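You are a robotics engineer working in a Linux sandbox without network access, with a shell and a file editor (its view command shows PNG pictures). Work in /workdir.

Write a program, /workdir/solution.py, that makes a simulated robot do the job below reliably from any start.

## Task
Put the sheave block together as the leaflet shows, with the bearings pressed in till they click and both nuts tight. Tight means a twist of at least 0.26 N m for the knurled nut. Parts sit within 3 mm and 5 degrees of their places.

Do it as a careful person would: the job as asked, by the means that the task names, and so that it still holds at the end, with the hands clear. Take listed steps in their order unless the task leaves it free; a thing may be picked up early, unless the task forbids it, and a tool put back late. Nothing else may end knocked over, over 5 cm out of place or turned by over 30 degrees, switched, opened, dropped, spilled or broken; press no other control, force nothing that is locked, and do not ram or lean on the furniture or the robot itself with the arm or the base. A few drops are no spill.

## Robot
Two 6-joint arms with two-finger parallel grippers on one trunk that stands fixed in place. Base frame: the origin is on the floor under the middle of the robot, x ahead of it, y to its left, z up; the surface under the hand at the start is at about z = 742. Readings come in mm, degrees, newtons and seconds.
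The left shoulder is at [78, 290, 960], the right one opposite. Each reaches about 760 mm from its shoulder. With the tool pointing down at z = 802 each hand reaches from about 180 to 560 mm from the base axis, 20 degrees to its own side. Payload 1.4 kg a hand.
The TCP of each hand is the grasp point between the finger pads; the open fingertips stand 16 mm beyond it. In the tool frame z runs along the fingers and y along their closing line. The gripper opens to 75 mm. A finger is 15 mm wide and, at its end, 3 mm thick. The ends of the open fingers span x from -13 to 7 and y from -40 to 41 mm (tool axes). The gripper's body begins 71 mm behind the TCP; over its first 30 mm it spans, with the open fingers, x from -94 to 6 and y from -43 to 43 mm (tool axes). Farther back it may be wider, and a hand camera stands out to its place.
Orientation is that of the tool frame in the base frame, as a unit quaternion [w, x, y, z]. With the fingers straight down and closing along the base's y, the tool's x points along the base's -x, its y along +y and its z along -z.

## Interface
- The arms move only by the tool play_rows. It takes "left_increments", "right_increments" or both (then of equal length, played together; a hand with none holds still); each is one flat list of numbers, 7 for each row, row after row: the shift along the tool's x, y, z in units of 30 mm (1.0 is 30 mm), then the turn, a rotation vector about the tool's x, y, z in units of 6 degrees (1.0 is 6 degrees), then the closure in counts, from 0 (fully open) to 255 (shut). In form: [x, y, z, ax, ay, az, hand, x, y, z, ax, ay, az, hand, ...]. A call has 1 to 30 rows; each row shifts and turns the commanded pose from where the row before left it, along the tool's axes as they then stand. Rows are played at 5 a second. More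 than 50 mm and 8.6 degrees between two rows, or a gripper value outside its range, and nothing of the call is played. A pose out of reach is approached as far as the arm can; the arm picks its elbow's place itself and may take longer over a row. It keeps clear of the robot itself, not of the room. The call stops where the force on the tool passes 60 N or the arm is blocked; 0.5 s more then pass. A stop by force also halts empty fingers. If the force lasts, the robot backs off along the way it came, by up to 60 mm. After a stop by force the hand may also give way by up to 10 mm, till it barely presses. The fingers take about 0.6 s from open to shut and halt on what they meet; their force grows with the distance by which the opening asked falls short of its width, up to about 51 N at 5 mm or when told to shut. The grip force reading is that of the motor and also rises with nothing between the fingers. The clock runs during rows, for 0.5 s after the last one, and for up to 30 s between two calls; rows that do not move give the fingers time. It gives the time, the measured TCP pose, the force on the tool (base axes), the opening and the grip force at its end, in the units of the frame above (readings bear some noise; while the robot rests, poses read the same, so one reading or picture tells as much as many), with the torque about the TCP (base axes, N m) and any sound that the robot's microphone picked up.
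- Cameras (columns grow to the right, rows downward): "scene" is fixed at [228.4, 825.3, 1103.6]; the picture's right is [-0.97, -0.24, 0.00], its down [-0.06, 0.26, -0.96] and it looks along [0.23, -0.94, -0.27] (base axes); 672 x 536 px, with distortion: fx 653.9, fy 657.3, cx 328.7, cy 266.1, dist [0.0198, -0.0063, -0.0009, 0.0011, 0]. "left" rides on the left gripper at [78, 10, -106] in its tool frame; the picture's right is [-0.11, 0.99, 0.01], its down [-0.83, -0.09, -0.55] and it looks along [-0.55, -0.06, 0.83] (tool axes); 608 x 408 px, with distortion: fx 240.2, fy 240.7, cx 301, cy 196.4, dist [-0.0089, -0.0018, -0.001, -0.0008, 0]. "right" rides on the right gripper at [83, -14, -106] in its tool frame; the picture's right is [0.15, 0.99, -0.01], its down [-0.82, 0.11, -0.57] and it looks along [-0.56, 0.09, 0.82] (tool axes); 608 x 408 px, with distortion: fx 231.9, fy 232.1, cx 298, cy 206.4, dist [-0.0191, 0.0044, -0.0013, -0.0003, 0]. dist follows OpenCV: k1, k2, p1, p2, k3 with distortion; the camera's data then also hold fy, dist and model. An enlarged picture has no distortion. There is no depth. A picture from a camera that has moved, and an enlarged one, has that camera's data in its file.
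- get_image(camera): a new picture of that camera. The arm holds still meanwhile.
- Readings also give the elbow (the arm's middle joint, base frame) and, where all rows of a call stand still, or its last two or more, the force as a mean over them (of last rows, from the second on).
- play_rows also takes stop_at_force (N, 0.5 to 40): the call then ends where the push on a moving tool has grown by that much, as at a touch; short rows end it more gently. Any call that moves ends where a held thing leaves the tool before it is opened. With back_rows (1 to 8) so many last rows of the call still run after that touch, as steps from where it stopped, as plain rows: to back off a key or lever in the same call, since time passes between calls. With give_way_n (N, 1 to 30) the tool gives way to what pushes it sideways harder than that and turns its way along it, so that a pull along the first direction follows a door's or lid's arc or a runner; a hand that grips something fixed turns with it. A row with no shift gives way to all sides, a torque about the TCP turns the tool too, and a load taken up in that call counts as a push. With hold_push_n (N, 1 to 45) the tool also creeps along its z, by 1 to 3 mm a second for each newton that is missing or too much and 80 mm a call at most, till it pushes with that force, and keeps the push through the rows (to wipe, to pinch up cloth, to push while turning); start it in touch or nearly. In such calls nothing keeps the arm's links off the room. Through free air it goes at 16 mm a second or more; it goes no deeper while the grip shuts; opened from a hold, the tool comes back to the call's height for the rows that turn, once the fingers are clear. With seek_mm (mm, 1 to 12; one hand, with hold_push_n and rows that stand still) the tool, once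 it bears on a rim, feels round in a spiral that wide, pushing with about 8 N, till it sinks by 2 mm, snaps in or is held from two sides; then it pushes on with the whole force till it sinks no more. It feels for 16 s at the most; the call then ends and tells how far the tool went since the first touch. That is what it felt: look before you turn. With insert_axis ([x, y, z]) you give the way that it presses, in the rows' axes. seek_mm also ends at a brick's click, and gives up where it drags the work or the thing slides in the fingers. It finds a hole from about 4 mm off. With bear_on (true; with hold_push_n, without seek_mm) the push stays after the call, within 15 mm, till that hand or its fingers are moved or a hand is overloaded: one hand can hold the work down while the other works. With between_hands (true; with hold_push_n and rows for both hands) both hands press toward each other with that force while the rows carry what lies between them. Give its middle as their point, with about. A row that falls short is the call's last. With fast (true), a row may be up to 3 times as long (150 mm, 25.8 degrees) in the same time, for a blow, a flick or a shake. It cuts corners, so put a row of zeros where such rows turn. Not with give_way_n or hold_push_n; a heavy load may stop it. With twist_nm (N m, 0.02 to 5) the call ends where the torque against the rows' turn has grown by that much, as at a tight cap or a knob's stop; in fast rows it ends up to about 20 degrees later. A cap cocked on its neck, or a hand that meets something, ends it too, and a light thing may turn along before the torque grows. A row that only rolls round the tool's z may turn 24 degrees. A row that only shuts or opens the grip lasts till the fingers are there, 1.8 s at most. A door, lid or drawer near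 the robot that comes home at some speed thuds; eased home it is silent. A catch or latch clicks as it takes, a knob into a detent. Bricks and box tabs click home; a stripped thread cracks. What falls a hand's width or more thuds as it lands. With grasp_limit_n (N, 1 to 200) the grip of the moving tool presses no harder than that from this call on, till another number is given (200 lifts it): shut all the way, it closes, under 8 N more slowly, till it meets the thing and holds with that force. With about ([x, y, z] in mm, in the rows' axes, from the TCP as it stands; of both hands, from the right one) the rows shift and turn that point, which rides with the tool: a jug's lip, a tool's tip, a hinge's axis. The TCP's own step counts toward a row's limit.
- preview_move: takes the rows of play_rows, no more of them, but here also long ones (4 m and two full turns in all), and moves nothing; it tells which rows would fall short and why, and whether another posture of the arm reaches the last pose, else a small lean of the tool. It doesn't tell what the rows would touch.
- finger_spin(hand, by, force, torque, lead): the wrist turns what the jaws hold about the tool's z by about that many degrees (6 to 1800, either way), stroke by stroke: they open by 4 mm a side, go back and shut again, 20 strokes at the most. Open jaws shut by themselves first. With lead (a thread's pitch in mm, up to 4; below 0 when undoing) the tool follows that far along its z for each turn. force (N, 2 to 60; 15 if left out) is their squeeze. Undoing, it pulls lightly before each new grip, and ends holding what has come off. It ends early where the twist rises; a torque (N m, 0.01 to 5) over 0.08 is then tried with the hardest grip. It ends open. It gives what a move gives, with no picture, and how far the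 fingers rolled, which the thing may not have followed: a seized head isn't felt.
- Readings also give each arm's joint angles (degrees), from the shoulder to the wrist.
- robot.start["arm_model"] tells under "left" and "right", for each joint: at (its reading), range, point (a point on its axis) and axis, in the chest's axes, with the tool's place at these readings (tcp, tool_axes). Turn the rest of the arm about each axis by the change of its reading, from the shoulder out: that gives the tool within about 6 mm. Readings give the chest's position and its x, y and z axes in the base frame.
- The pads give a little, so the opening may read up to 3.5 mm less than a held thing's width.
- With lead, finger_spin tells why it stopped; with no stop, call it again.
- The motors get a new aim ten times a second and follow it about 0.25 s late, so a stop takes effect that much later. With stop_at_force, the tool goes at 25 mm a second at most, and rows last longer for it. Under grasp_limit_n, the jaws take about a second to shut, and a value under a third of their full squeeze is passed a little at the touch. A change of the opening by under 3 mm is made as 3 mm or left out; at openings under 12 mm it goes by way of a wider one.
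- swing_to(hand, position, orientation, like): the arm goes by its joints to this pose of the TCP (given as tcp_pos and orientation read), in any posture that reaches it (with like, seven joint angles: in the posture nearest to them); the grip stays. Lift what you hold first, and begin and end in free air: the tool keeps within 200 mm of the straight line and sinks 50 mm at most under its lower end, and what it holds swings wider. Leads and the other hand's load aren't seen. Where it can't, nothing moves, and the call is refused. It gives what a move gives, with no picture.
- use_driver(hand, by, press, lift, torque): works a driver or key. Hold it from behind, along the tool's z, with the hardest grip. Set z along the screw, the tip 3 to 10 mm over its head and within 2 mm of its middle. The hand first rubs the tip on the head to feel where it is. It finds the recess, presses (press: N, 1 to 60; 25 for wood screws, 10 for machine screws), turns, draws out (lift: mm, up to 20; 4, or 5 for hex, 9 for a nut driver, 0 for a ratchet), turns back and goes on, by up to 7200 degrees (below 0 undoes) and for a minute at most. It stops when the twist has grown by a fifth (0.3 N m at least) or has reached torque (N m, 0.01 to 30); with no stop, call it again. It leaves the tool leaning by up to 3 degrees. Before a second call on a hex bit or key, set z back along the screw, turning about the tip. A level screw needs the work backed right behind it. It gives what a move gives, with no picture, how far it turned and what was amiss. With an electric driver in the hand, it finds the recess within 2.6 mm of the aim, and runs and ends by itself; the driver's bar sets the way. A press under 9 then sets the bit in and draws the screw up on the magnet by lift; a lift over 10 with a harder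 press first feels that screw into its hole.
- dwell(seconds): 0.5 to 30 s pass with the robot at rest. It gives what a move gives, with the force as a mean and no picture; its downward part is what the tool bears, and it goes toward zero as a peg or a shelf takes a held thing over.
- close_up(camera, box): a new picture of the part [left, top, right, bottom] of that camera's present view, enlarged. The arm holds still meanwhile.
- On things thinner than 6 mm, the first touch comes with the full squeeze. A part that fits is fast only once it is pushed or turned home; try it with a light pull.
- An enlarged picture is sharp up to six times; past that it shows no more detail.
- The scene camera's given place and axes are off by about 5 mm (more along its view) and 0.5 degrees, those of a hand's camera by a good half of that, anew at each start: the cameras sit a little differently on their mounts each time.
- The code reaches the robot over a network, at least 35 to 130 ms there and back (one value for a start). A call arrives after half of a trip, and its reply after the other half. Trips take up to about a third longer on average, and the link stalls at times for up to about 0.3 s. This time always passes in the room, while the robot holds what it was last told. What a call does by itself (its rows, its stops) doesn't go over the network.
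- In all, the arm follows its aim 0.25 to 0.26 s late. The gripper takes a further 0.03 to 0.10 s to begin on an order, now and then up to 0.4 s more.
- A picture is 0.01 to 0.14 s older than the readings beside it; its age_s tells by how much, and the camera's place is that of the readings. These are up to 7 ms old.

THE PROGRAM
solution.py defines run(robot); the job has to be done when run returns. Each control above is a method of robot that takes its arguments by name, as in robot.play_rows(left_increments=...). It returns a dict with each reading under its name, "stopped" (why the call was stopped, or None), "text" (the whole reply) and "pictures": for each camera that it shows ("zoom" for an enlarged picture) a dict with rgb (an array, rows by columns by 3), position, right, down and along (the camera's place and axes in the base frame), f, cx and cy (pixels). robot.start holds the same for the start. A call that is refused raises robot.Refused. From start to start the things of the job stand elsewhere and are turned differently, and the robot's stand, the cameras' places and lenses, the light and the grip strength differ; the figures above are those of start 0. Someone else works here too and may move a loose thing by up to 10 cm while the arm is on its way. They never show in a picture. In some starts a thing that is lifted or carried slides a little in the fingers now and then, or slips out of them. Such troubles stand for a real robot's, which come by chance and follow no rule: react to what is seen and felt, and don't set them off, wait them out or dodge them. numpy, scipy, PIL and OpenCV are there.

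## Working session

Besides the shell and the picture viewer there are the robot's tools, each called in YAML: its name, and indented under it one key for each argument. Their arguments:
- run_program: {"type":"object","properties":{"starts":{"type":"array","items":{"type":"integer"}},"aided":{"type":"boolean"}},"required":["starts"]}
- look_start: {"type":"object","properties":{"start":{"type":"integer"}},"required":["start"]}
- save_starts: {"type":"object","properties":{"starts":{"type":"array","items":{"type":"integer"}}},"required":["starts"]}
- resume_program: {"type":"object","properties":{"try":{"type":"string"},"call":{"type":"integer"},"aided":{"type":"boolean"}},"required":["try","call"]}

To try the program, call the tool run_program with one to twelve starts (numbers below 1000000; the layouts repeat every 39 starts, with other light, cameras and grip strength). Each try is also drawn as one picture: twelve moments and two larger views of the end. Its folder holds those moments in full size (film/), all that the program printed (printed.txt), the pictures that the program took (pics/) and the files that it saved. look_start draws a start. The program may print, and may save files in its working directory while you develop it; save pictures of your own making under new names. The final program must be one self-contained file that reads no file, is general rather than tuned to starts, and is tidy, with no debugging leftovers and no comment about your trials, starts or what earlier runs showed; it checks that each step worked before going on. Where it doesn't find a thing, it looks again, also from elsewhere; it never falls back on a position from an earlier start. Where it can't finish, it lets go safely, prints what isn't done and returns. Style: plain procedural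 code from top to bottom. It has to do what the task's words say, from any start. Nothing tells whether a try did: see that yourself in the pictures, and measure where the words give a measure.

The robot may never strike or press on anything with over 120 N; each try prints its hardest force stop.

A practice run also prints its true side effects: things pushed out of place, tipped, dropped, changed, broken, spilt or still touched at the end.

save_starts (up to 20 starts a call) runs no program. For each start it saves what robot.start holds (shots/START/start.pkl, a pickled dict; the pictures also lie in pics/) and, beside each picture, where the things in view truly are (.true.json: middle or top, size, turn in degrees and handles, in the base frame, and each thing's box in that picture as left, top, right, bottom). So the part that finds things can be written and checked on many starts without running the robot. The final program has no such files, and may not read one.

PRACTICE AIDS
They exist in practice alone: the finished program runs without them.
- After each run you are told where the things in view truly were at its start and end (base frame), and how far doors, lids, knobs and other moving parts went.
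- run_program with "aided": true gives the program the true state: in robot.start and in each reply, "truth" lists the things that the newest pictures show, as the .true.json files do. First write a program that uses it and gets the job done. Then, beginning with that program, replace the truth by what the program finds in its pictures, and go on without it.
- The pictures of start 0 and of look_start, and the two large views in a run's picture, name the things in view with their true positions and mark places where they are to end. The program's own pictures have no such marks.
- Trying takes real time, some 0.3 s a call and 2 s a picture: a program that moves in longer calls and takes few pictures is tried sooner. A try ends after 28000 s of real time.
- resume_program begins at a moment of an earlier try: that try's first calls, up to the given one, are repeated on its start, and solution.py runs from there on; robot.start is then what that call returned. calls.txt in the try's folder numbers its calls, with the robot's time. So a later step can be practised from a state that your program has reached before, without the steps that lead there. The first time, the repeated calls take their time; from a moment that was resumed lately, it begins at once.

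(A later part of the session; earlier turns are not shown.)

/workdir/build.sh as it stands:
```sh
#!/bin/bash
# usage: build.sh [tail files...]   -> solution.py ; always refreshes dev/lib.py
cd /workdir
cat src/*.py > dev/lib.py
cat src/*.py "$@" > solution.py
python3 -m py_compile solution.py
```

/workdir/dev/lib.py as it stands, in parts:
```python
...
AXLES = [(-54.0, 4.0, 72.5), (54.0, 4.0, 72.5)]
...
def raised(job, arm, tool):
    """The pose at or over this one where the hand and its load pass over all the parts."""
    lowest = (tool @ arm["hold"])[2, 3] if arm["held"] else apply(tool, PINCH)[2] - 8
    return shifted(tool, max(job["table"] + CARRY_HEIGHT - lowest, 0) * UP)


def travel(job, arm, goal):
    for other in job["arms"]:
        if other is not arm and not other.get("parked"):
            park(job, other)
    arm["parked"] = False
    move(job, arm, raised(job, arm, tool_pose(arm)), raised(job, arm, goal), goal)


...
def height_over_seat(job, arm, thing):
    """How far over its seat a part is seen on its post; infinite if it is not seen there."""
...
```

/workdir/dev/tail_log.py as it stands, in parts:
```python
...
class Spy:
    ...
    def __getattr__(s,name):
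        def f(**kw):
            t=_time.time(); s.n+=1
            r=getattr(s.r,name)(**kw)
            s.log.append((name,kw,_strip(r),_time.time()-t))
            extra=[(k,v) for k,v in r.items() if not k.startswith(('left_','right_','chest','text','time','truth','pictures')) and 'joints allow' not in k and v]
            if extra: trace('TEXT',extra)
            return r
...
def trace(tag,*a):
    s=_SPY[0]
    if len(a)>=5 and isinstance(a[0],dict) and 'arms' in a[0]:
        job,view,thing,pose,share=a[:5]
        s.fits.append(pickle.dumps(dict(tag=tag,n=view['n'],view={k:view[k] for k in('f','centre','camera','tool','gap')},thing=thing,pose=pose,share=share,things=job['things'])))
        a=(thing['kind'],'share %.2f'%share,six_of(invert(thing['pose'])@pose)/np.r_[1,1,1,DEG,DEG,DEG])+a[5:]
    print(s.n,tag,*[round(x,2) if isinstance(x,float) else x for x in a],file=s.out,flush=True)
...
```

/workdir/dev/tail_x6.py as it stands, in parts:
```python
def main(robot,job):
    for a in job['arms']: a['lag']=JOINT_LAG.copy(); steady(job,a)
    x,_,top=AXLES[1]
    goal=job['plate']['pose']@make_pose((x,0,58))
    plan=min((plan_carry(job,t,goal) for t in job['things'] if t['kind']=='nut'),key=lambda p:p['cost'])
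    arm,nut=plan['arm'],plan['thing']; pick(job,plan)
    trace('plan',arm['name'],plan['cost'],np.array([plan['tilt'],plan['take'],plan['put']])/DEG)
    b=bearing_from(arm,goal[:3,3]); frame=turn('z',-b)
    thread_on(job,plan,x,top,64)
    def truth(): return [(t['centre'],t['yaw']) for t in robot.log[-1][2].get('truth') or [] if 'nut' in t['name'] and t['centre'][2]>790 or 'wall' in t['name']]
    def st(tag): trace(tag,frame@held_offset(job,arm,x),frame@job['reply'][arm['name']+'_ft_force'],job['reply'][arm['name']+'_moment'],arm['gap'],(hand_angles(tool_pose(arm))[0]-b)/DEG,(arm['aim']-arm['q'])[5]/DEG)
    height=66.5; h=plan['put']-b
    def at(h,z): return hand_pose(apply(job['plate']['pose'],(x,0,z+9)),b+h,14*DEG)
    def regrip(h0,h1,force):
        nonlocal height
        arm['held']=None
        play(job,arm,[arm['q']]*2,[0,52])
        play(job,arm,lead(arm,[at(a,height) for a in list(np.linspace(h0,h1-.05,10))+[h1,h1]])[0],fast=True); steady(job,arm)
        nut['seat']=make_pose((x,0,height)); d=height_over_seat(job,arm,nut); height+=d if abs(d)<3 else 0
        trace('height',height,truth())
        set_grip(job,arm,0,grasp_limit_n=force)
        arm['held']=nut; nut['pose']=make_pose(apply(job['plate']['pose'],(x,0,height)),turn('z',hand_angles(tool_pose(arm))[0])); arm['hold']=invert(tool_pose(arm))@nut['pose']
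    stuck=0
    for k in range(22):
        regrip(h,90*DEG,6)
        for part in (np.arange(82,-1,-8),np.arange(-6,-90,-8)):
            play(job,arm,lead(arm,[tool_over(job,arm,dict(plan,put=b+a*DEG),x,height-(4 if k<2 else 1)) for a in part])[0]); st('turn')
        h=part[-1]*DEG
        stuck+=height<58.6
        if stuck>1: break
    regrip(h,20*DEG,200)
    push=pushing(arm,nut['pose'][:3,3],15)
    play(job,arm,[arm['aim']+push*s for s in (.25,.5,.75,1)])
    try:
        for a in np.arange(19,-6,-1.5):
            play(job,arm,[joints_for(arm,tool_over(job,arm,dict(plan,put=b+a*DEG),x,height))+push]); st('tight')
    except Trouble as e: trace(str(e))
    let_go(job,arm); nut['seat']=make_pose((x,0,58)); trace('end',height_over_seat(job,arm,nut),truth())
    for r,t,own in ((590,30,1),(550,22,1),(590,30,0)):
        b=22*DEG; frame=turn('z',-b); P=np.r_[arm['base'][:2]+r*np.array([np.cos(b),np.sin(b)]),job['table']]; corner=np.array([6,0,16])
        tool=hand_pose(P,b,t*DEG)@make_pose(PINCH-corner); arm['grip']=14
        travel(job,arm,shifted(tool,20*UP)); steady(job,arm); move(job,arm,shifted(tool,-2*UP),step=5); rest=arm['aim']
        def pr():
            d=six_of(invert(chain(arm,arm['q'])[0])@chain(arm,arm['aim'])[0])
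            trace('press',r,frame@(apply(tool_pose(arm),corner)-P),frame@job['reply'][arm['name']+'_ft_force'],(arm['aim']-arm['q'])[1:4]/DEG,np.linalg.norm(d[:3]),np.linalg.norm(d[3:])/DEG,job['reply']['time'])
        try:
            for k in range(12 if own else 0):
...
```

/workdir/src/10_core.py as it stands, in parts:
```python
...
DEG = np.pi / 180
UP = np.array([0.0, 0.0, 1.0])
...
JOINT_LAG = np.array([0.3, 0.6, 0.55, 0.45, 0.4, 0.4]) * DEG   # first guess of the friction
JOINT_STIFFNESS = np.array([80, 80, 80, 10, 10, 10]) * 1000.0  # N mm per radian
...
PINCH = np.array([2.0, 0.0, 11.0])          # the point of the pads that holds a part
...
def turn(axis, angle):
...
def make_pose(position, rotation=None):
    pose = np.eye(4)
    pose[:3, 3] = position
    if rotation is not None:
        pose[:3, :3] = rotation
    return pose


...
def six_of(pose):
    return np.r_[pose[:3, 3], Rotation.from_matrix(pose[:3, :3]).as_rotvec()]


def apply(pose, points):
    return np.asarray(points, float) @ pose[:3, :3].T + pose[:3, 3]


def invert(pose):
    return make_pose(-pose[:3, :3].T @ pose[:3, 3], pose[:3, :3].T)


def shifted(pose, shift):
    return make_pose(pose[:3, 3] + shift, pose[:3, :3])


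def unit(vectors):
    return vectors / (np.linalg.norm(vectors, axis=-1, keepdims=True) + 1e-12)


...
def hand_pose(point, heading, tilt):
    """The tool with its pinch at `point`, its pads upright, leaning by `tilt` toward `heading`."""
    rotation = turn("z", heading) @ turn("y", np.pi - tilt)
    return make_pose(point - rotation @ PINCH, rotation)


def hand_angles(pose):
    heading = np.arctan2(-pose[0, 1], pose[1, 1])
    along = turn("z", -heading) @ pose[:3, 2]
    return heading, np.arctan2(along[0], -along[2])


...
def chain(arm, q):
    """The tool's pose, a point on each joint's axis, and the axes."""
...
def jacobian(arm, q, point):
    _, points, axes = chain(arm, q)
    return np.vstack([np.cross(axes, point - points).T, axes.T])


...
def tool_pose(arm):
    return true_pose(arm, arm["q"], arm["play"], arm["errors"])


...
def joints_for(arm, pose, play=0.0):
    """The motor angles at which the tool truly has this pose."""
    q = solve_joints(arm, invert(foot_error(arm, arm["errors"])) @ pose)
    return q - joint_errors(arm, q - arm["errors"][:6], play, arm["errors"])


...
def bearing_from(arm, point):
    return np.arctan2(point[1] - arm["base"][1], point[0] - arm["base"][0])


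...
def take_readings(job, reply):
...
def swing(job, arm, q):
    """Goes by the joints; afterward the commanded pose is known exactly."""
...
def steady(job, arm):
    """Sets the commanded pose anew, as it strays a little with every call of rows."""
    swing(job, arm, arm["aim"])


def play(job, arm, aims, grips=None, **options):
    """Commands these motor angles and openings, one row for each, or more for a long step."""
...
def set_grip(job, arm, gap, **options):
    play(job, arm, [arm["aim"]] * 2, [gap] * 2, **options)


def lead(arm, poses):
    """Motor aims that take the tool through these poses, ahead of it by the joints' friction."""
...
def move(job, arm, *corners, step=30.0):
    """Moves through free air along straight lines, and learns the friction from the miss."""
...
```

```bash
cd /workdir && tail -5 runs/019_start0/calls.txt | cut -c1-200; head -3 runs/019_start0/calls.txt | cut -c1-200; python3 -c "
import pickle
s,l=pickle.load(open('runs/019_start0/log.pkl','rb'))
for n,k,r,t in l[-3:]:
    print(n,{a:b for a,b in k.items() if 'incr' not in a},{a:b for a,b in r.items() if a.startswith('right') or a in('time','stopped')})
print(l[-1][2]['text'][:300])
"; sed -n 1,20p runs/019_start0/dev.txt | cut -c1-150; cat dev/show.py; cat dev/load.py
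```

```text
649 1022.5 s close_up
650 1022.7 s close_up
651 1025.8 s play_rows
652 1029.6 s play_rows
653 1030.4 s swing_to
1 1.2 s swing_to
2 2.5 s swing_to
3 5.0 s play_rows
play_rows {'grasp_limit_n': 6} {'stopped': None, 'time': 1025.8, 'right_tcp_pos': [470.3, -57.1, 822.0], 'right_orientation': [-0.077, 0.858, -0.493, -0.122], 'right_ft_force': [-4.6, -2.8, 0.2], 'right_mean force': [-4.73, -2.81, 0.16], 'right_moment': [-0.03, -0.03, 0.0], 'right_finger_gap': 30.2, 'right_gripper_force': 6.6, 'right_joint angles': [30.0, 51.9, 0.0, 64.4, 63.1, 73.5, -90.2], 'right_elbow': [256.8, -186.1, 1123.0], "right joints allow a turn about the tool's z of": [210.0, -20.0]}
play_rows {} {'stopped': 'stopped in row 12 (right hand): the held thing left the tool; the commanded pose is now the measured one', 'time': 1029.6, 'right_tcp_pos': [474.4, -58.1, 822.2], 'right_orientation': [0.132, -0.276, 0.95, 0.054], 'right_ft_force': [0.2, -0.1, 0.3], 'right_moment': [-0.05, 0.08, 0.01], 'right_finger_gap': 29.7, 'right_gripper_force': 4.8, 'right_joint angles': [29.6, 47.2, 0.0, 73.6, 42.9, 87.5, -2.5], 'right_elbow': [245.9, -194.2, 1139.0], "right joints allow a turn about the tool's z of": [120.0, -120.0]}
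swing_to {'hand': 'right', 'position': [474.40127060895816, -58.129894293295656, 822.2274124269277], 'orientation': [0.13205481244447753, -0.27647926734156764, 0.950361594327796, 0.054162544874234136]} {'stopped': None, 'time': 1030.4, 'right_tcp_pos': [474.3, -57.7, 822.2], 'right_orientation': [0.132, -0.276, 0.95, 0.054], 'right_ft_force': [0.2, -0.1, 0.3], 'right_moment': [0.03, 0.04, 0.01], 'right_finger_gap': 29.7, 'right_gripper_force': 4.1, 'right_joint angles': [29.7, 47.2, 0.0, 73.6, 42.9, 87.5, -2.4], 'right_elbow': [245.9, -194.2, 1139.0]}
time: 1030.4
left_tcp_pos: [216.6, 495.9, 1046.5]
left_orientation: [0.151, -0.395, 0.902, 0.082]
left_ft_force: [-0.6, -0.2, 0.7]
left_moment: [0.0, -0.01, -0.03]
left_finger_gap: 36.0
left_gripper_force: 0.0
left_joint angles: [-50.4, -11.3, 0.0, 99.3, 72.3, 90.5, -3.2]
left_elbow: [40.2, 275.0, 1
535 look nut share 0.65 [-0.39  1.   -1.05 -0.01 -0.01 -0.  ]
537 look nut share 0.73 [ 0.95  0.32 -0.69  0.   -0.03 -0.  ]
538 at grip [ 1.24 -0.32  2.11]
539 at grip [ 0.34  0.18 -0.12]
540 shut 29.0 23.1
542 held nut share 0.92 [-0.55  0.19  0.03 -0.01  1.06 -0.  ]
542 plan right 1.71 [14.   15.64 29.96]
545 look plate share 0.67 [-0.13 -1.53  0.01 -0.28 -0.3  -0.04]
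546 held nut share 0.90 [-0.02 -0.01  0.02 -0.01 -0.   -0.  ]
548 peck [ 1.29  0.82 -8.59] [-1.37 -1.23  1.9 ]
549 lower 64 [ 1.72  0.79 64.17] [-0.24 -0.69  1.6 ]
553 look plate share 0.73 [-0.1   0.91 -0.36  0.17  0.48  0.03]
554 seat nut share 0.72 [-0.41 -0.63 -1.16  0.71 -1.43 -0.  ]
554 height 65.35 [([466.0, -6.0, 778.0], -85.0), ([471.0, -60.0, 815.0], 51.0)]
556 turn [-0.79 -1.13 64.84] [0.75 0.49 0.7 ] [0.02, 0.12, 0.1] 29.3 2.49 -0.93
557 turn [-0.51 -0.35 64.48] [-3.   -0.81  1.1 ] [0.0, 0.11, 0.09] 29.3 -85.64 -0.65
561 look plate share 0.73 [ 0.01  0.11  0.01  0.13  0.11 -0.03]
562 seat nut share 0.82 [-0.59 -0.77 -0.5   0.38 -1.53 -0.  ]
562 height 64.85 [([466.0, -6.0, 778.0], -85.0), ([471.0, -60.0, 815.0], -124.0)]
564 turn [-0.8  -0.39 64.43] [ 7.93 -0.07  1.8 ] [0.03, 0.12, 0.11] 29.5 2.19 -0.55
from load import *
import sys
ims=[]
for a in sys.argv[1:]:
    r,ns=a.split(':'); ns=list(map(int,ns.split(','))); run=glob.glob('runs/'+r.replace('_','_start'))[0]
    ck=pickle.load(open(run+'/log.pkl','rb')); n0=ck[0].get('n0',0)
    for f in fits(run,n0):
        if f['n'] in ns: ims.append(overlay(f['view'],f['thing'],f['pose'],f['things'],1))
montage('a',ims,2)
import pickle,glob,cv2,numpy as np,sys
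sys.path.insert(0,'/workdir/dev')
from lib import *
np.set_printoptions(precision=2,suppress=True,linewidth=170)
def rgb(p): return cv2.imread(p)[:,:,::-1].copy()
class Replay:
    """plays back a logged run"""
    def __init__(s,run):
        s.start,s.log=pickle.load(open(run+'/log.pkl','rb')); s.n=0
        files=sorted(glob.glob(run+'/pics/*.png'),key=lambda p:(int(p.split('/')[-1].split('_')[0]),p))
        k=0
        for c in sorted(s.start['pictures']): s.start['pictures'][c]['rgb']=rgb(files[k]); k+=1
        s.files={}
        for i,(n,kw,r,dt) in enumerate(s.log):
            for c in r['pictures']: s.files[i]=files[k]; k+=1
    def get(s,i):
        r=s.log[i][2]
        if i in s.files:
            r=dict(r); r['pictures']={c:dict(p,rgb=rgb(s.files[i])) for c,p in r['pictures'].items()}
        return r
    def __getattr__(s,name):
        def f(**kw):
            assert s.log[s.n][0]==name,(s.n,name,s.log[s.n][0]); s.n+=1
            return s.get(s.n-1)
        return f
def load_views(run):
    """job and all views of a logged run"""
    R=Replay(run); job=new_job(R); V=[]
    arms={a['name']:a for a in job['arms']}
    while R.n<len(R.log):
        n,kw,r,dt=R.log[R.n]
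        if n in('get_image','close_up') and kw['camera'] in arms:
            v=take_picture(job,arms[kw['camera']],kw.get('box')); v['n']=R.n; v['wide']=n=='get_image'; V.append(v)
        else:
            R.n+=1
            if 'left_tcp_pos' in r: take_readings(job,r)
    return job,V
def survey(s):
    job,V=load_views('/workdir/runs/008_start%d'%s)
    for v,t in zip(V,pickle.load(open('/workdir/runs/008_start%d/views.pkl'%s,'rb'))): v['tag']=t['tag']
    return job,V
def save(name,im): cv2.imwrite('/workdir/v/'+name+'.png',np.ascontiguousarray(im[:,:,::-1]) if im.ndim==3 else im)
def montage(name,ims,cols,scale=1):
    h=max(i.shape[0] for i in ims);w=max(i.shape[1] for i in ims)
    M=np.zeros((h*-(-len(ims)//cols),w*cols,3),np.uint8)
    for k,i in enumerate(ims):
        if i.ndim==2: i=np.dstack([i]*3)
        M[k//cols*h:k//cols*h+i.shape[0],k%cols*w:k%cols*w+i.shape[1]]=i
    save(name,cv2.resize(M,None,fx=scale,fy=scale,interpolation=cv2.INTER_AREA if scale<1 else cv2.INTER_CUBIC))
KIND={'pulley wall plate':'plate','cover plate':'cover','brass spacer':'spacer','pulley sheave':'sheave','flanged bearing':'bearing','steel pillar':'pillar','keeper roller':'roller','thick washer':'washer','knurled nut':'nut'}
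def truth_things(R):
    out={}
    for r in [R.start]+[l[2] for l in R.log]:
        for t in r.get('truth') or []:
            if t['name'] in KIND:
                k=KIND[t['name']]; out.setdefault((k,tuple(t['centre'])),dict(kind=k,shape=SHAPES[k],pose=make_pose(t['centre'][:2]+[t['foot_top_z'][0]],turn('z',t['yaw']*DEG*(k in('plate','cover'))))))
    return list(out.values())
def overlay(view,thing,pose,others,z=2,crop=None):
    px,n,_=seen_edges(view,thing,pose,others)
    im=cv2.resize(view['rgb'],None,fx=z,fy=z,interpolation=cv2.INTER_CUBIC)
    if len(px):
        o,c=nearest_edges(view,px,n,1)
        for p,oo,cc in zip(px,o,c): cv2.circle(im,tuple(np.int32(((p+.5)*z-.5)*16)),12,(0,255,0) if cc>.4 and abs(oo)<1.3 else (255,0,255),-1,cv2.LINE_AA,4)
    if crop and len(px):
        c=(px.min(0)+px.max(0))/2*z; im=cv2.getRectSubPix(im,(crop,crop),tuple(map(float,np.round(c))))
    return im
from scipy.optimize import least_squares
def cal(s,fresh=False,tags=('high','low')):
    import os
    job,V=survey(s); fn='/workdir/dev/err%d.pkl'%s; T=truth_things(job['robot'])
    if fresh or not os.path.exists(fn):
        for a in job['arms']:
            if 'find_fingertips' in globals(): find_fingertips(a,[v for v in V if v['tag']=='tips' and v['arm'] is a])
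        for v in V:
            if v['tag'] in tags: link_views(job,v)
            if v['tag']=='tile': v['station']=len(job['stations'])-1; job['views'].append(v)
        calibrate(job)
        job['table']=[t for t in T if t['kind']=='plate'][0]['pose'][2,3]
        for t in T:
            t['truth']=t['pose']; t['rest']=t['pose'][2,3]-job['table']
            vs=views_of(job['views'],t)
            p=search_pose(vs,t,[],grid((18,3),(15,3),(12,3),0,0,0),3)
            t['pose'],t['share'],H=refine_pose(vs,t,[],p,[50,50,5,1e-4,1e-4,.05])
        m,st=calibrate(job,part_links(job,[t for t in T if t['share']>.5]))
        print('miss',np.median(abs(m))/DEG,'stray',st.std(0)/np.r_[1,1,1,DEG,DEG,DEG])
        for t in T:
            vs=views_of(job['views'],t)
            p=search_pose(vs,t,[],grid((6,2),(6,2),(6,2),0,0,0),2)
            t['pose'],t['share'],H=refine_pose(vs,t,[],p,[50,50,5,1e-4,1e-4,.05])
        pickle.dump(([a['errors'] for a in job['arms']],T,job['table']),open(fn,'wb'))
    E,job['things'],job['table']=pickle.load(open(fn,'rb'))
    for t in job['things']: t['shape']=SHAPES[t['kind']]
    for a,e in zip(job['arms'],E): a['errors']=e
    for v in V: place_view(v)
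    return job,V
def track(run,name='left'):
    """list of (call, kw, reply, aims, q) for one arm"""
    R=Replay(run); job=new_job(R); arm=job['arms'][name=='right']; pose=None; out=[]
    for i,(n,kw,r,dt) in enumerate(R.log):
        aims=[]
        if n=='swing_to' and kw['hand']==name:
            w,x,y,z=kw['orientation']; pose=make_pose(kw['position'],Rotation.from_quat([x,y,z,w]).as_matrix()); aims=[solve_joints(arm,pose)]
        elif n=='play_rows' and name+'_increments' in kw:
            for row in np.reshape(kw[name+'_increments'],(-1,7)):
                pose=pose@small_pose(np.r_[row[:3]*30,row[3:6]*6*DEG]); aims.append(solve_joints(arm,pose))
        elif n=='dwell' and out: aims=out[-1][3][-1:]
        if len(aims): out.append((i+1,kw,r,np.array(aims),read_joints(arm,r)))
    return arm,out
def fits(run,n0=0):
    R=Replay(run); out=[]
    for b in pickle.load(open(run+'/fits.pkl','rb')):
        f=pickle.loads(b); v=f['view']; v['rgb']=rgb(R.files[f['n']-1-n0]); free=np.ones(v['rgb'].shape[:2],np.uint8)
        for c in hand_hulls(v['gap']): cv2.fillConvexPoly(free,cv2.convexHull(np.round(project(v,apply(v['tool'],c))).astype(np.int32)),0)
        m=3+2*int(v['f']*.004); v['free']=cv2.erode(free,np.ones((m,m),np.uint8))
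        for t in f['things']+[f['thing']]:
            if t['kind'] in SHAPES and t['kind']!='plate': t['shape']=SHAPES[t['kind']]
        out.append(f)
    return out
```

View /workdir/start0/pics/000_scene.png

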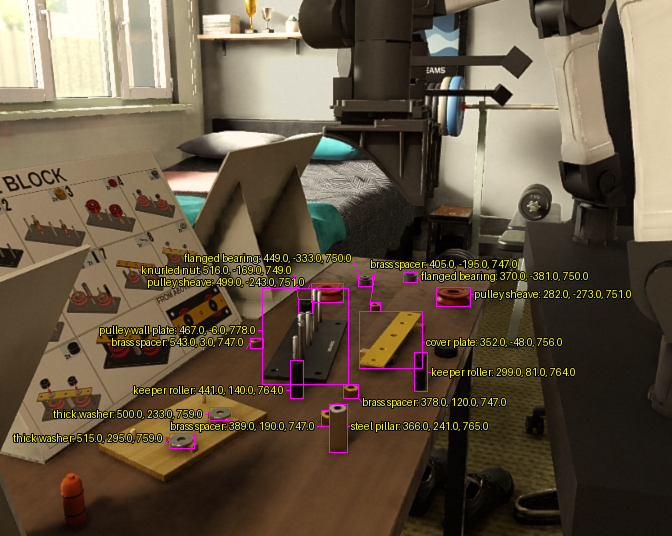

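```bash
cd /workdir && python3 - <<'E'
s=open('dev/tail_x6.py').read()
tail=s[s.index("    for r,t,own in"):]
open('dev/tail_x7.py','w').write('''def main(robot,job):
    robot.n=653; robot.start['n0']=653
    take_readings(job,robot.start)
    for a in job['arms']: a['lag']=JOINT_LAG.copy(); a['aim']=a['q']
    arm=job['arms'][1]; job['arms'][0]['parked']=True; arm['parked']=False; steady(job,arm)
    x,_,top=AXLES[1]
    goal=job['plate']['pose']@make_pose((x,0,58))
    nut=[t for t in job['things'] if t['kind']=='nut'][0]
    b=bearing_from(arm,goal[:3,3]); frame=turn('z',-b)
    def truth(): return [(t['centre'],t['yaw']) for t in robot.log[-1][2].get('truth') or [] if 'nut' in t['name'] and t['centre'][2]>790 or 'wall' in t['name']]
    def st(tag): trace(tag,frame@job['reply'][arm['name']+'_ft_force'],job['reply'][arm['name']+'_moment'][2],arm['gap'],(hand_angles(tool_pose(arm))[0]-b)/DEG,(arm['aim']-arm['q'])[5]/DEG)
    def at(h,z=58): return hand_pose(apply(job['plate']['pose'],(x,0,z+9)),b+h*DEG,14*DEG)
    def regrip(h0,h1,force):
        play(job,arm,[arm['q']]*2,[0,52])
        play(job,arm,lead(arm,[at(a) for a in list(np.linspace(h0,h1-3,10))+[h1,h1]])[0],fast=True); steady(job,arm)
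        nut['seat']=make_pose((x,0,58)); d=height_over_seat(job,arm,nut)
        trace('height',d,truth())
        if force: set_grip(job,arm,0,grasp_limit_n=force)
    h=0
    for limit in (.25,.4,.5,.65,.8,1.0):
        regrip(h,60,200)
        try:
            while True:
                h=hand_angles(chain(arm,arm['aim']+arm['errors'][:6])[0])[0]/DEG-b/DEG
                m=job['reply'][arm['name']+'_moment'][2]
                if m>limit or h<-80: break
                h-=10 if m<.16 else 2
                play(job,arm,[joints_for(arm,at(h))]); st('tight')
        except Trouble as e: trace(str(e))
    regrip(h,0,0); move(job,arm,raised(job,arm,tool_pose(arm)))
'''+tail)
E
./build.sh dev/tail_log.py dev/tail_resume.py dev/tail_x7.py
```

```text
(no output)
```

resume_program:
  try: "019_start0"
  call: 653
  aided: true

```text
start 0: the program ran to its end; ended at 1246 s after 224 calls; force stops 0; side effects: game pad leaflet was pushed out of place; picture: runs/020_start0/film.png
truly, at the start (base frame, mm): pulley wall plate middle [467.0, -6.0, 778.0], turned -85.0 degrees; cover plate middle [352.0, -48.0, 756.0], turned -97.0 degrees; steel pillar middle [366.0, 241.0, 765.0], turned -61.0 degrees; brass spacer middle [543.0, 3.0, 747.0], turned 37.0 degrees; brass spacer middle [378.0, 120.0, 747.0], turned -159.0 degrees; pulley sheave middle [282.0, -273.0, 751.0], turned 160.0 degrees; keeper roller middle [299.0, 81.0, 764.0], turned -18.0 degrees; thick washer middle [515.0, 295.0, 759.0], turned -133.0 degrees; brass spacer middle [405.0, -195.0, 747.0], turned 60.0 degrees; brass spacer middle [389.0, 190.0, 747.0], turned -15.0 degrees; pulley sheave middle [499.0, -243.0, 751.0], turned 178.0 degrees; keeper roller middle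 [441.0, 140.0, 764.0], turned 18.0 degrees; thick washer middle [500.0, 233.0, 759.0], turned -120.0 degrees; flanged bearing middle [370.0, -381.0, 750.0], turned 72.0 degrees; knurled nut middle [516.0, -169.0, 749.0], turned 35.0 degrees; flanged bearing middle [449.0, -333.0, 750.0], turned 56.0 degrees
truly, at the end (base frame, mm): pulley wall plate middle [422.0, -27.0, 778.0], turned -26.0 degrees; cover plate middle [422.0, -27.0, 795.0], turned -26.0 degrees; steel pillar middle [422.0, -27.0, 771.0], turned -29.0 degrees; brass spacer middle [471.0, -50.0, 788.0], turned 110.0 degrees; pulley sheave middle [471.0, -50.0, 767.0], turned -132.0 degrees; keeper roller middle [507.0, -67.0, 770.0], turned 11.0 degrees; thick washer middle [471.0, -50.0, 799.0], turned -83.0 degrees; brass spacer middle [373.0, -4.0, 788.0], turned 34.0 degrees; pulley sheave middle [373.0, -3.0, 767.0], turned -57.0 degrees; keeper roller middle [337.0, 14.0, 770.0], turned 80.0 degrees; thick washer middle [373.0, -4.0, 799.0], turned -56.0 degrees; flanged bearing middle [471.0, -50.0, 775.0], turned 164.0 degrees; knurled nut middle [471.0, -50.0, 808.0], turned 110.0 degrees; flanged bearing middle [373.0, -3.0, 775.0], turned 164.0 degrees; knurled nut middle [264.0, -17.0, 749.0], turned -5.0 degrees; leaflet middle [739.0, 121.0, 875.0], turned -90.0 degrees
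```

```bash
cd /workdir && grep -n height runs/020_start0/dev.txt | cut -c1-150; sed -n 1,60p runs/020_start0/dev.txt | grep tight | awk '{$2="";print}' | cut -c1-100; grep -v -e tight -e height runs/020_start0/dev.txt | cut -c1-170
```

```text
3:659 height -0.79 [([466.0, -6.0, 778.0], -85.0), ([471.0, -60.0, 808.0], 51.0)]
7:666 height -1.0 [([470.0, -5.0, 778.0], -90.0), ([470.0, -59.0, 808.0], 46.0)]
11:673 height -1.11 [([476.0, -5.0, 778.0], -96.0), ([471.0, -58.0, 808.0], 40.0)]
15:680 height -0.68 [([483.0, -5.0, 778.0], -102.0), ([471.0, -57.0, 808.0], 33.0)]
25:693 height 0.6 [([498.0, -8.0, 778.0], -120.0), ([472.0, -55.0, 808.0], 16.0)]
95:766 height inf [([493.0, -108.0, 778.0], 109.0), ([476.0, -57.0, 808.0], -115.0)]
165:839 height inf [([422.0, -27.0, 778.0], -26.0), ([471.0, -50.0, 808.0], 110.0)]
661  [ 6.2 -1.26 3.6 ] 0.74 31.0 54.46 -3.73
668  [ 3.54 -0.66 0.5 ] 0.44 31.0 53.06 -2.56
675  [ 4.89 -1.32 2.7 ] 0.65 30.8 53.78 -2.91
682  [ 7.11 -1.68 1.9 ] 0.42 30.2 52.63 -2.23
683  [ 5.28 -0.85 2.3 ] 0.54 30.2 51.81 -3.38
684  [3.93 0.62 1.6 ] 0.62 30.2 50.48 -4.04
685  [ 2.09 -1.78 1.7 ] 0.58 30.2 48.4 -3.9
686  [ 2.27 -0.27 1.6 ] 0.42 30.2 45.34 -2.84
687  [ 6.41 -1.5 1.2 ] 0.54 30.2 43.2 -2.68
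688  [ 7.69 -0.28 2.6 ] 0.68 30.2 42.1 -3.55
695  [ 5.79 -0.57 4.2 ] 0.44 29.9 52.82 -2.45
696  [4.44 0.09 0.5 ] 0.58 29.9 51.85 -3.41
697  [ 6.02 -1.16 2.5 ] 0.67 29.9 50.16 -3.73
698  [ 3.77 -0.67 2.1 ] 0.58 29.9 48.5 -4.04
699  [ 6.06 -0.49 2.8 ] 0.66 29.9 46.17 -3.66
700  [1.68 0.3 1.6 ] 0.72 29.9 44.33 -3.81
701  [ 4.03 -0.82 4.3 ] 0.67 29.7 42.65 -4.07
702  [ 3.99 -1.49 2.7 ] 0.66 29.7 40.08 -3.49
703  [ 4.49 -0.62 1.2 ] 0.59 29.7 38.41 -3.79
704  [ 6.51 -1.33 2.4 ] 0.7 29.5 36.59 -3.92
705  [ 3.87 -0.5 3.5 ] 0.71 29.5 34.95 -4.23
706  [4.23 0.33 2.2 ] 0.42 29.5 31.59 -2.84
707  [ 5.28 -0.85 2.6 ] 0.6 29.5 30.45 -3.66
708  [4.06 0.43 1.2 ] 0.59 29.5 28.62 -3.77
709  [ 5.44 -0.37 2.3 ] 0.61 29.5 26.92 -4.01
710  [-4.55 0.32 0.5 ] 0.64 29.2 24.79 -3.88
711  [-4.22 -0.11 -0.3 ] 0.64 29.0 22.84 -3.85
712  [-3.65 1.07 -0.5 ] 0.63 29.0 20.83 -3.83
713  [3. 0.81 1.6 ] 0.6 29.0 18.71 -3.61
714  [1.04 0.21 0.1 ] 0.41 29.0 15.82 -2.73
715  [0.09 0.76 0.4 ] 0.66 29.0 14.77 -3.62
716  [0.99 0.12 1.9 ] 0.44 29.0 11.71 -2.61
717  [-1.25 0.84 0.6 ] 0.57 29.0 10.69 -3.55
718  [ 0.27 1.46 -1.6 ] 0.44 29.0 7.65 -2.55
719  [-1.86 1.19 0.5 ] 0.58 29.0 6.93 -3.78
720  [-0.84 0.14 1.8 ] 0.5 29.0 4.08 -3.01
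721  [ 1.58 0.13 -0.4 ] 0.53 28.8 2.29 -3.23
722  [-0.53 0.88 1. ] 0.68 28.8 1.08 -3.98
723  [1.36 0.95 0.6 ] 0.47 28.8 -2.29 -2.66
724  [ 0.22 -0.01 0.8 ] 0.56 28.8 -3.18 -3.74
725  [-0.12 0.19 1. ] 0.56 28.8 -5.45 -3.48
726  [3.46 0.2 1.8 ] 0.61 28.8 -7.36 -3.56
727  [2.53 0.39 2.9 ] 0.61 28.8 -9.33 -3.57
728  [2.66 0.2 2.5 ] 0.65 28.8 -11.12 -3.76
729  [2.05 0.55 0.1 ] 0.63 28.8 -13.16 -3.74
658 look plate share 0.65 [ 0.34 -0.73  0.33  0.46  0.   -0.03]
659 seat nut share 0.83 [-0.63  0.2  -0.79 -0.62 -1.3  -0.  ]
665 look plate share 0.73 [-1.06  2.78 -0.01  0.08  0.04 -4.66]
666 seat nut share 0.86 [-0.9   0.13 -1.   -0.05 -1.12 -0.  ]
672 look plate share 0.71 [-0.48  6.79 -0.35  0.13 -0.01 -6.31]
673 seat nut share 0.86 [-0.89  0.21 -1.11 -0.22 -1.2  -0.  ]
679 look plate share 0.73 [-0.45  7.53  0.08  0.29  0.01 -6.73]
680 seat nut share 0.87 [-0.74  0.02 -0.68 -0.13 -1.07  0.  ]
692 look plate share 0.26 [-1.82  4.05 -0.01 -0.02  0.12 -3.96]
693 seat nut share 0.61 [-1.04  0.73  0.59 -0.46 -1.87 -0.  ]
765 look plate share 0.15 [-0.64  3.81 -0.08 -0.02  0.01 -1.75]
766 seat nut share 0.24 [-0.37  1.17 -0.13 -1.22 -0.84  0.  ]
838 look plate share 0.15 [ 0.53 -4.05  0.04 -0.03  0.05 -1.16]
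839 seat nut share 0.28 [-0.56 -0.97  1.11  0.73  0.03 -0.  ]
844 press 590 [-0.59 -0.28 -0.26] [2.79 0.49 5.4 ] [2.52 0.87 1.2 ] 36.49 4.62 1199.4
845 press 590 [-1.64 -0.52 -2.24] [-8.22  0.73 10.2 ] [4.31 1.07 3.69] 64.17 9.1 1200.5
846 press 590 [-2.06 -0.45 -2.95] [ 5.09 -0.22 12.8 ] [5.85 2.04 5.56] 92.47 13.46 1201.5
847 press 590 [-3.75 -0.41 -4.68] [-3.14  0.51 17.1 ] [7.25 3.16 7.05] 118.75 17.48 1202.4
848 press 590 [-6.63 -0.56 -7.9 ] [ 2.54 -0.38 20.6 ] [9.   3.26 9.29] 142.78 21.57 1203.4
849 press 590 [-7.42 -0.42 -9.19] [-2.73  0.46 23.8 ] [10.4   4.42 10.97] 168.73 25.8 1204.4
850 press 590 [-10.45  -0.58 -15.47] [-0.59  0.13 27.  ] [11.02  6.23 11.98] 189.38 29.25 1205.4
851 press 590 [-10.96  -0.1  -16.54] [ 3.66  1.32 29.3 ] [12.41  7.46 13.6 ] 214.52 33.49 1206.4
852 TEXT [('stopped', 'stopped in row 2 (right hand): the arm was blocked (hand on something outside); the commanded pose is now the measured one'), ('stops so far', 1), 
853 TEXT [('stops so far', 1)]
853 the right arm stopped: stopped in row 2 (right hand): the arm was blocked (hand on something outside); the commanded pose is now the measured one
854 TEXT [('stops so far', 1)]
855 TEXT [('stops so far', 1)]
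856 TEXT [('stops so far', 1)]
857 TEXT [('stops so far', 1)]
858 TEXT [('stops so far', 1)]
858 press 550 [-1.62 -0.28 -0.3 ] [ 5.72 -0.8   7.2 ] [2.62 0.89 0.59] 33.65 4.11 1216.4
859 TEXT [('stops so far', 1)]
859 press 550 [-2.47 -0.17 -2.1 ] [-8.61  0.57  9.8 ] [3.87 1.88 1.54] 55.36 7.3 1217.5
860 TEXT [('stops so far', 1)]
860 press 550 [-3.01 -0.53 -2.59] [-1.98  0.69 13.6 ] [5.37 2.67 2.61] 77.99 10.65 1218.5
861 TEXT [('stops so far', 1)]
861 press 550 [-3.38 -0.74 -3.63] [-0.94  0.6  18.6 ] [6.75 3.53 3.71] 100.02 14.01 1219.5
862 TEXT [('stops so far', 1)]
862 press 550 [-5.18 -0.67 -5.43] [ 1.82  0.24 21.6 ] [8.11 4.35 4.58] 120.25 17.05 1220.5
863 TEXT [('stops so far', 1)]
863 press 550 [-7.71 -0.29 -7.79] [-3.96 -0.99 24.7 ] [9.33 5.31 5.2 ] 139.25 19.86 1221.6
864 TEXT [('stops so far', 1)]
864 press 550 [ -9.59  -0.21 -11.04] [ 4.59  0.41 27.2 ] [11.    5.14  7.07] 157.81 23.22 1222.6
865 TEXT [('stops so far', 1)]
865 press 550 [-11.37  -0.71 -14.53] [-3.6   0.16 30.1 ] [11.79  6.66  7.54] 175.68 25.99 1223.6
866 TEXT [('stops so far', 1)]
866 press 550 [-11.69  -0.74 -15.49] [ 0.5   0.44 33.8 ] [13.15  7.59  8.58] 196.05 29.32 1224.6
867 TEXT [('stops so far', 1)]
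867 press 550 [-12.5   -0.35 -16.9 ] [ 1.67  0.4  37.  ] [14.55  8.34  9.69] 215.37 32.59 1225.6
868 TEXT [('stopped', 'stopped in row 2 (right hand): the arm was blocked (hand on something outside); the commanded pose is now the measured one'), ('stops so far', 2), 
869 TEXT [('stops so far', 2)]
869 the right arm stopped: stopped in row 2 (right hand): the arm was blocked (hand on something outside); the commanded pose is now the measured one
870 TEXT [('stops so far', 2)]
871 TEXT [('stops so far', 2)]
872 TEXT [('stops so far', 2)]
873 TEXT [('stops so far', 2)]
874 TEXT [('stops so far', 2)]
874 press 590 [ 2.65  0.17 -4.6 ] [-19.64   0.5   26.5 ] [-1.79  4.06 -3.38] 1.84 1.13 1237.8
875 TEXT [('stops so far', 2)]
875 press 590 [  1.29   0.57 -12.79] [-23.1    0.49  37.4 ] [-6.21 11.85 -9.19] 8.28 3.57 1241.4
876 TEXT [('stops so far', 2)]
876 press 590 [  1.29   0.62 -12.98] [-22.94  -0.98  39.9 ] [-6.65 12.76 -9.87] 8.47 3.77 1245.0
877 TEXT [('stops so far', 2)]
```

```bash
cd /workdir && cat dev/t23.py | head -50; cat > dev/t33.py <<'E'
from load import *
import json
out=[]
for s in range(39):
    T=[t for f in glob.glob('/workdir/shots/%d/pics/*.true.json'%s) for t in (lambda j: j if isinstance(j,list) else j['things'])(json.load(open(f)))]
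    p=[t for t in T if 'wall' in t['name']][0]
    c=np.array(p['centre'][:2]);u=np.array([np.cos(p['yaw']*DEG),np.sin(p['yaw']*DEG)])
    d=[min(np.linalg.norm(c+x*u-[60,y]) for y in(300,-300)) for x in(-54,54,-94,94,0)]
    out.append((max(d[:2]),s,c.astype(int).tolist(),int(p['yaw']),np.int32(d).tolist()))
for o in sorted(out): print(*o[1:])
E
python3 dev/t33.py
```

```text
from load import *
import json,time
for s in range(39):
    class R: start=pickle.load(open('/workdir/shots/%d/start.pkl'%s,'rb')); log=[]
    tr=[]
    for f in glob.glob('/workdir/shots/%d/**/*.true.json'%s,recursive=True):
        j=json.load(open(f)); tr+=j if isinstance(j,list) else [x for v in j.values() if isinstance(v,list) for x in v]
    R.start['truth']=tr
    job=new_job(R); T=job['things']=truth_things(R); job['clutter']=np.zeros((0,3))
    plate=[t for t in T if t['kind']=='plate'][0]; job['table']=plate['pose'][2,3]; out=[];t0=time.time()
    for kind,posts,z in STEPS:
        posts=list(posts)
        while posts:
            c=[(plan_carry(job,t,plate['pose']@make_pose([p[0],0,z])),t,p) for t in T if t['kind']==kind and 'seat' not in t for p in posts]
            if not c: out.append('?'); break
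            pl,t,p=min(c,key=lambda x:x[0]['cost']); posts.remove(p); t['seat']=1; t['pose']=plate['pose']@make_pose([p[0],0,z])
            out.append(kind[:2]+('XX' if pl['cost']>99 else pl['arm']['name'][0].upper()+'%d'%round(pl['tilt']/DEG))+('(%.0f,%d)'%(pl['cost'],pl['along']) if kind=='cover' and pl['cost']<99 else ''))
    print(s,' '.join(out))
4 [448, -403] -70 [373, 434, 356, 461, 401]
0 [467, -6] -85 [474, 476, 451, 461, 502]
6 [473, 132] -80 [419, 476, 403, 502, 445]
34 [487, -116] -88 [487, 448, 506, 439, 464]
37 [453, -71] -94 [487, 426, 486, 409, 454]
21 [467, -18] -93 [487, 464, 468, 443, 495]
36 [469, -15] -94 [488, 466, 470, 445, 498]
22 [472, -31] -80 [489, 473, 461, 463, 492]
25 [470, -6] -100 [489, 467, 476, 442, 504]
23 [472, 74] -89 [445, 498, 431, 499, 469]
2 [453, 49] -79 [430, 500, 407, 484, 466]
11 [500, 2] -92 [504, 503, 487, 483, 531]
32 [479, -75] -92 [504, 450, 507, 435, 475]
1 [471, 54] -92 [455, 507, 441, 483, 478]
15 [496, -21] -85 [507, 494, 484, 481, 517]
14 [487, 38] 84 [508, 480, 483, 468, 500]
17 [475, -59] 82 [448, 515, 428, 503, 479]
26 [506, 14] -91 [503, 515, 487, 495, 529]
35 [502, 40] -122 [517, 507, 523, 470, 512]
9 [503, 30] -93 [495, 519, 481, 497, 518]
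19 [489, -23] -107 [521, 470, 512, 442, 510]
8 [502, 99] -75 [453, 521, 431, 550, 485]
33 [515, 37] -108 [516, 523, 514, 492, 525]
12 [487, 44] 99 [523, 465, 508, 443, 497]
24 [494, -50] 90 [476, 525, 461, 503, 500]
31 [517, -4] 84 [512, 526, 490, 512, 544]
30 [507, -10] -103 [526, 495, 516, 469, 532]
27 [524, -14] -88 [530, 520, 510, 505, 545]
20 [502, -14] -116 [536, 481, 534, 448, 526]
28 [521, -47] -88 [544, 503, 523, 490, 525]
10 [543, -27] -84 [550, 535, 527, 524, 554]
7 [528, -78] -103 [553, 486, 566, 465, 517]
16 [538, -49] -88 [560, 518, 538, 506, 539]
38 [559, -13] -97 [568, 544, 555, 524, 575]
3 [571, -38] -84 [579, 557, 557, 547, 574]
13 [575, -10] -97 [581, 560, 569, 540, 591]
18 [553, 27] -68 [522, 583, 494, 580, 563]
5 [576, -39] -99 [597, 548, 585, 528, 578]
29 [591, -66] -87 [601, 563, 592, 553, 580]
```

View /workdir/runs/020_start0/film.png

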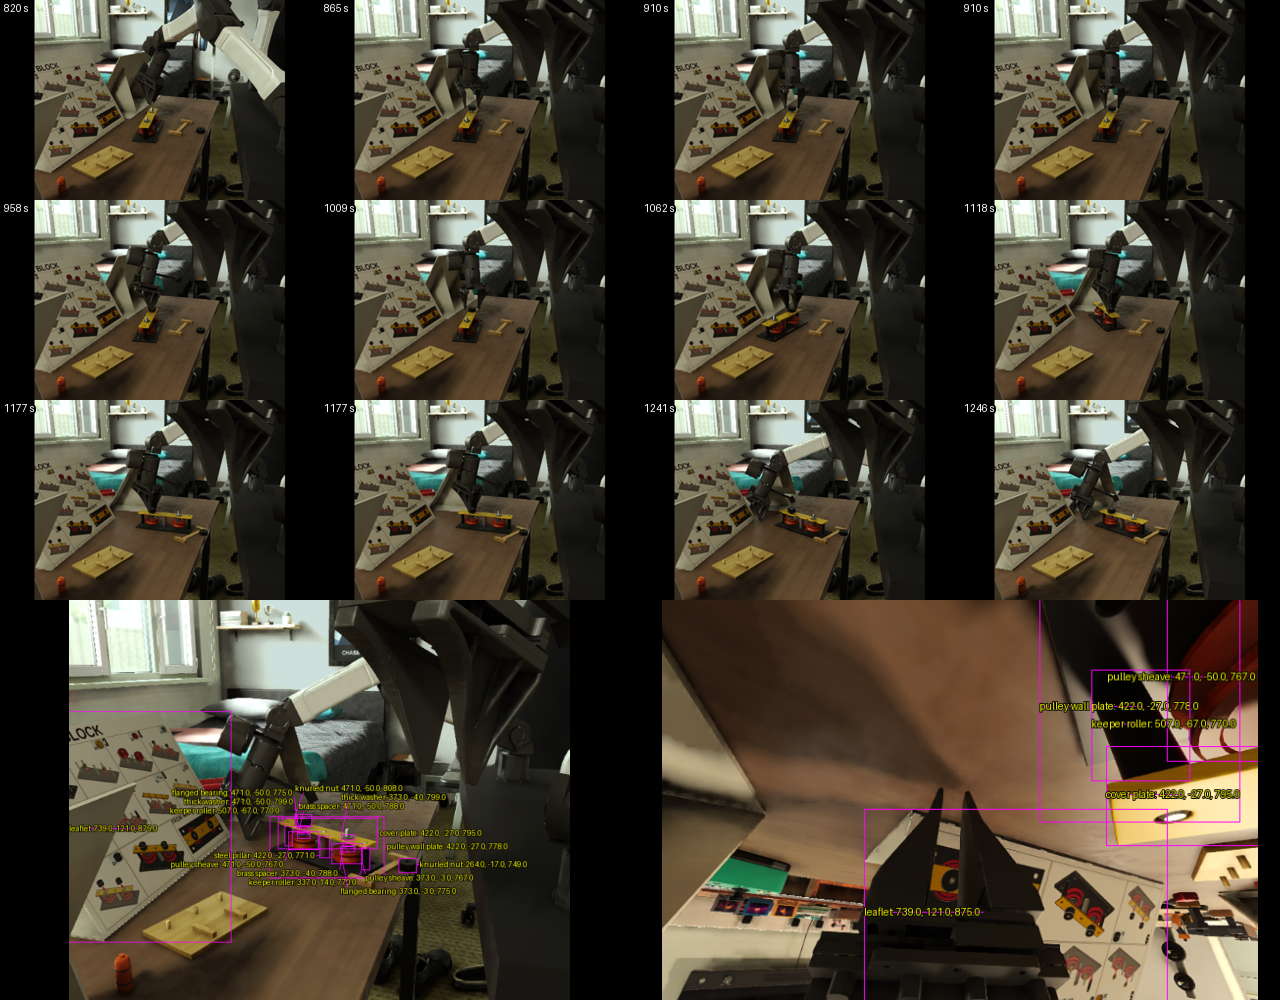

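```bash
cd /workdir && cat > dev/tail_x8.py <<'E'
def main(robot,job):
    robot.n=653; robot.start['n0']=653
    take_readings(job,robot.start)
    for a in job['arms']: a['lag']=JOINT_LAG.copy(); a['aim']=a['q']
    arm=job['arms'][1]; job['arms'][0]['parked']=True; arm['parked']=False; steady(job,arm)
    set_grip(job,arm,52); move(job,arm,raised(job,arm,tool_pose(arm)))
    for r,t,mode in ((590,30,'hold'),(590,30,'lean'),(590,30,'axis')):
        b=-5*DEG; frame=turn('z',-b); P=np.r_[arm['base'][:2]+r*np.array([np.cos(b),np.sin(b)]),job['table']]; corner=np.array([6,0,16])
        b=28*DEG; frame=turn('z',-b); P=np.r_[arm['base'][:2]+r*np.array([np.cos(b),np.sin(b)]),job['table']]
        tool=hand_pose(P,b,t*DEG)@make_pose(PINCH-corner); arm['grip']=14
        travel(job,arm,shifted(tool,20*UP)); steady(job,arm); move(job,arm,shifted(tool,-2*UP),step=5); rest=arm['aim']
        def pr():
            d=six_of(invert(chain(arm,arm['q'])[0])@chain(arm,arm['aim'])[0])
            trace(mode,frame@(apply(tool_pose(arm),corner)-P),frame@job['reply'][arm['name']+'_ft_force'],hand_angles(tool_pose(arm))[1]/DEG,np.linalg.norm(d[:3]),job['reply']['time'])
        try:
            way=frame.T@unit(np.array([.2*(mode=='lean'),0,-1]))
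            for k in range({'hold':3,'lean':6,'axis':0}[mode]):
                step=2*way@jacobian(arm,arm['q'],P)[:3]/JOINT_STIFFNESS; play(job,arm,[arm['aim']+k*step for k in (1,2,3,4)]); pr()
            for k in range({'hold':3,'lean':0,'axis':4}[mode]):
                J=jacobian(arm,arm['q'],P)[:3]; d=unit(J@(J.T@(frame.T@[.2,0,-1])/JOINT_STIFFNESS))
                R=chain(arm,arm['aim'])[0][:3,:3]
                take_readings(job,robot.play_rows(**{arm['name']+'_increments':[0,0,0,0,0,0,207]*15},hold_push_n=45,bear_on=True,insert_axis=(R.T@d).tolist())); pr()
        except Trouble as e: trace(str(e))
        swing(job,arm,joints_for(arm,shifted(tool,30*UP)))
E
sed -i "s/and 'joints allow' not in k and v/and 'joints allow' not in k and not k.startswith(('stops so','stopped in')) and v/" dev/tail_log.py
./build.sh dev/tail_log.py dev/tail_resume.py dev/tail_x8.py
```

```text
(no output)
```

resume_program:
  try: "019_start0"
  call: 653
  aided: true

```text
start 0: the program ran to its end; ended at 1091 s after 32 calls; force stops 1, the hardest at 62 N; side effects: none; picture: runs/021_start0/film.png
truly, at the start (base frame, mm): pulley wall plate middle [467.0, -6.0, 778.0], turned -85.0 degrees; cover plate middle [352.0, -48.0, 756.0], turned -97.0 degrees; steel pillar middle [366.0, 241.0, 765.0], turned -61.0 degrees; brass spacer middle [543.0, 3.0, 747.0], turned 37.0 degrees; brass spacer middle [378.0, 120.0, 747.0], turned -159.0 degrees; pulley sheave middle [282.0, -273.0, 751.0], turned 160.0 degrees; keeper roller middle [299.0, 81.0, 764.0], turned -18.0 degrees; thick washer middle [515.0, 295.0, 759.0], turned -133.0 degrees; brass spacer middle [405.0, -195.0, 747.0], turned 60.0 degrees; brass spacer middle [389.0, 190.0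, 747.0], turned -15.0 degrees; pulley sheave middle [499.0, -243.0, 751.0], turned 178.0 degrees; keeper roller middle [441.0, 140.0, 764.0], turned 18.0 degrees; thick washer middle [500.0, 233.0, 759.0], turned -120.0 degrees; flanged bearing middle [370.0, -381.0, 750.0], turned 72.0 degrees; knurled nut middle [516.0, -169.0, 749.0], turned 35.0 degrees; flanged bearing middle [449.0, -333.0, 750.0], turned 56.0 degrees
truly, at the end (base frame, mm): pulley wall plate middle [466.0, -6.0, 778.0], turned -85.0 degrees; cover plate middle [466.0, -6.0, 795.0], turned -85.0 degrees; pulley sheave middle [472.0, -60.0, 767.0], turned 169.0 degrees; pulley sheave middle [462.0, 48.0, 767.0], turned -118.0 degrees; keeper roller middle [458.0, 87.0, 770.0], turned 13.0 degrees; thick washer middle [461.0, 48.0, 799.0], turned -115.0 degrees; knurled nut middle [471.0, -60.0, 808.0], turned 51.0 degrees; knurled nut middle [276.0, -36.0, 749.0], turned 1.0 degrees; leaflet middle [712.0, 123.0, 875.0], turned -96.0 degrees; cover rest middle [351.0, -53.0, 748.0], turned -101.0 degrees; peg board middle [530.0, 254.0, 752.0], turned -111.0 degrees; leaflet middle [658.0, -319.0, 875.0], turned 83.0 degrees; air tank middle [558.0, 412.0, 764.0], turned 104.0 degrees; leaflet middle [529.0, 688.0, 875.0], turned 90.0 degrees
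```

```bash
cd /workdir && cut -c1-150 $(ls -d runs/*/ | tail -1)dev.txt
```

```text
660 hold [-1.71  0.22 -2.11] [-7.68 -1.02  9.3 ] 29.89 68.19 1040.4
661 hold [-3.73  0.51 -4.59] [ 1.81 -1.07 17.6 ] 29.3 122.94 1041.7
662 hold [-7.33  0.52 -9.15] [-0.32 -0.17 24.2 ] 28.15 172.82 1043.1
663 hold [ -9.4    0.48 -19.66] [-7.32 -1.2  47.7 ] 31.54 163.79 1046.7
664 TEXT [('stopped', 'stopped in row 11 (right hand): the arm was blocked (hand on something outside); the commanded pose is now the measured one')]
664 hold [-2.25  0.02 -3.03] [-5.64  0.05  4.4 ] 34.64 179.68 1049.3
665 hold [-0.76  0.14 -6.13] [-23.27  -0.31  33.7 ] 33.7 178.37 1052.9
670 lean [-1.86 -0.58 -1.61] [1.48 0.01 9.7 ] 29.83 55.52 1060.6
671 lean [-2.82 -0.24 -3.71] [-3.1 -0.5 17.2] 29.59 99.04 1062.0
672 lean [-3.85 -0.34 -6.09] [-6.81 -0.23 25.2 ] 29.19 141.52 1063.4
673 lean [ -9.1   -0.64 -15.35] [-4.38  0.07 30.1 ] 27.89 175.16 1064.8
674 lean [-10.59  -0.87 -17.59] [-2.04 -1.07 39.  ] 27.5 215.56 1066.2
675 TEXT [('stopped', 'stopped in row 4 (right hand): the arm was blocked (hand on something outside); the commanded pose is now the measured one')]
676 the right arm stopped: stopped in row 4 (right hand): the arm was blocked (hand on something outside); the commanded pose is now the measured one
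681 axis [2.18 0.27 6.6 ] [ 4.08  0.43 22.4 ] 38.5 18.23 1078.7
682 axis [ 1.6   0.47 11.9 ] [-1.73  0.58 49.6 ] 44.81 22.81 1082.2
683 TEXT [('stopped', 'stopped in row 15 (right hand): the force on the tool passed its limit at 62 N (the readings are from after the stop); the comm
683 axis [ 7.43  0.54 32.04] [-2.53 -0.92  4.3 ] 48.04 43.07 1086.0
684 axis [ 7.44  0.52 34.52] [-8.85  0.18 35.7 ] 51.81 45.0 1089.6
```

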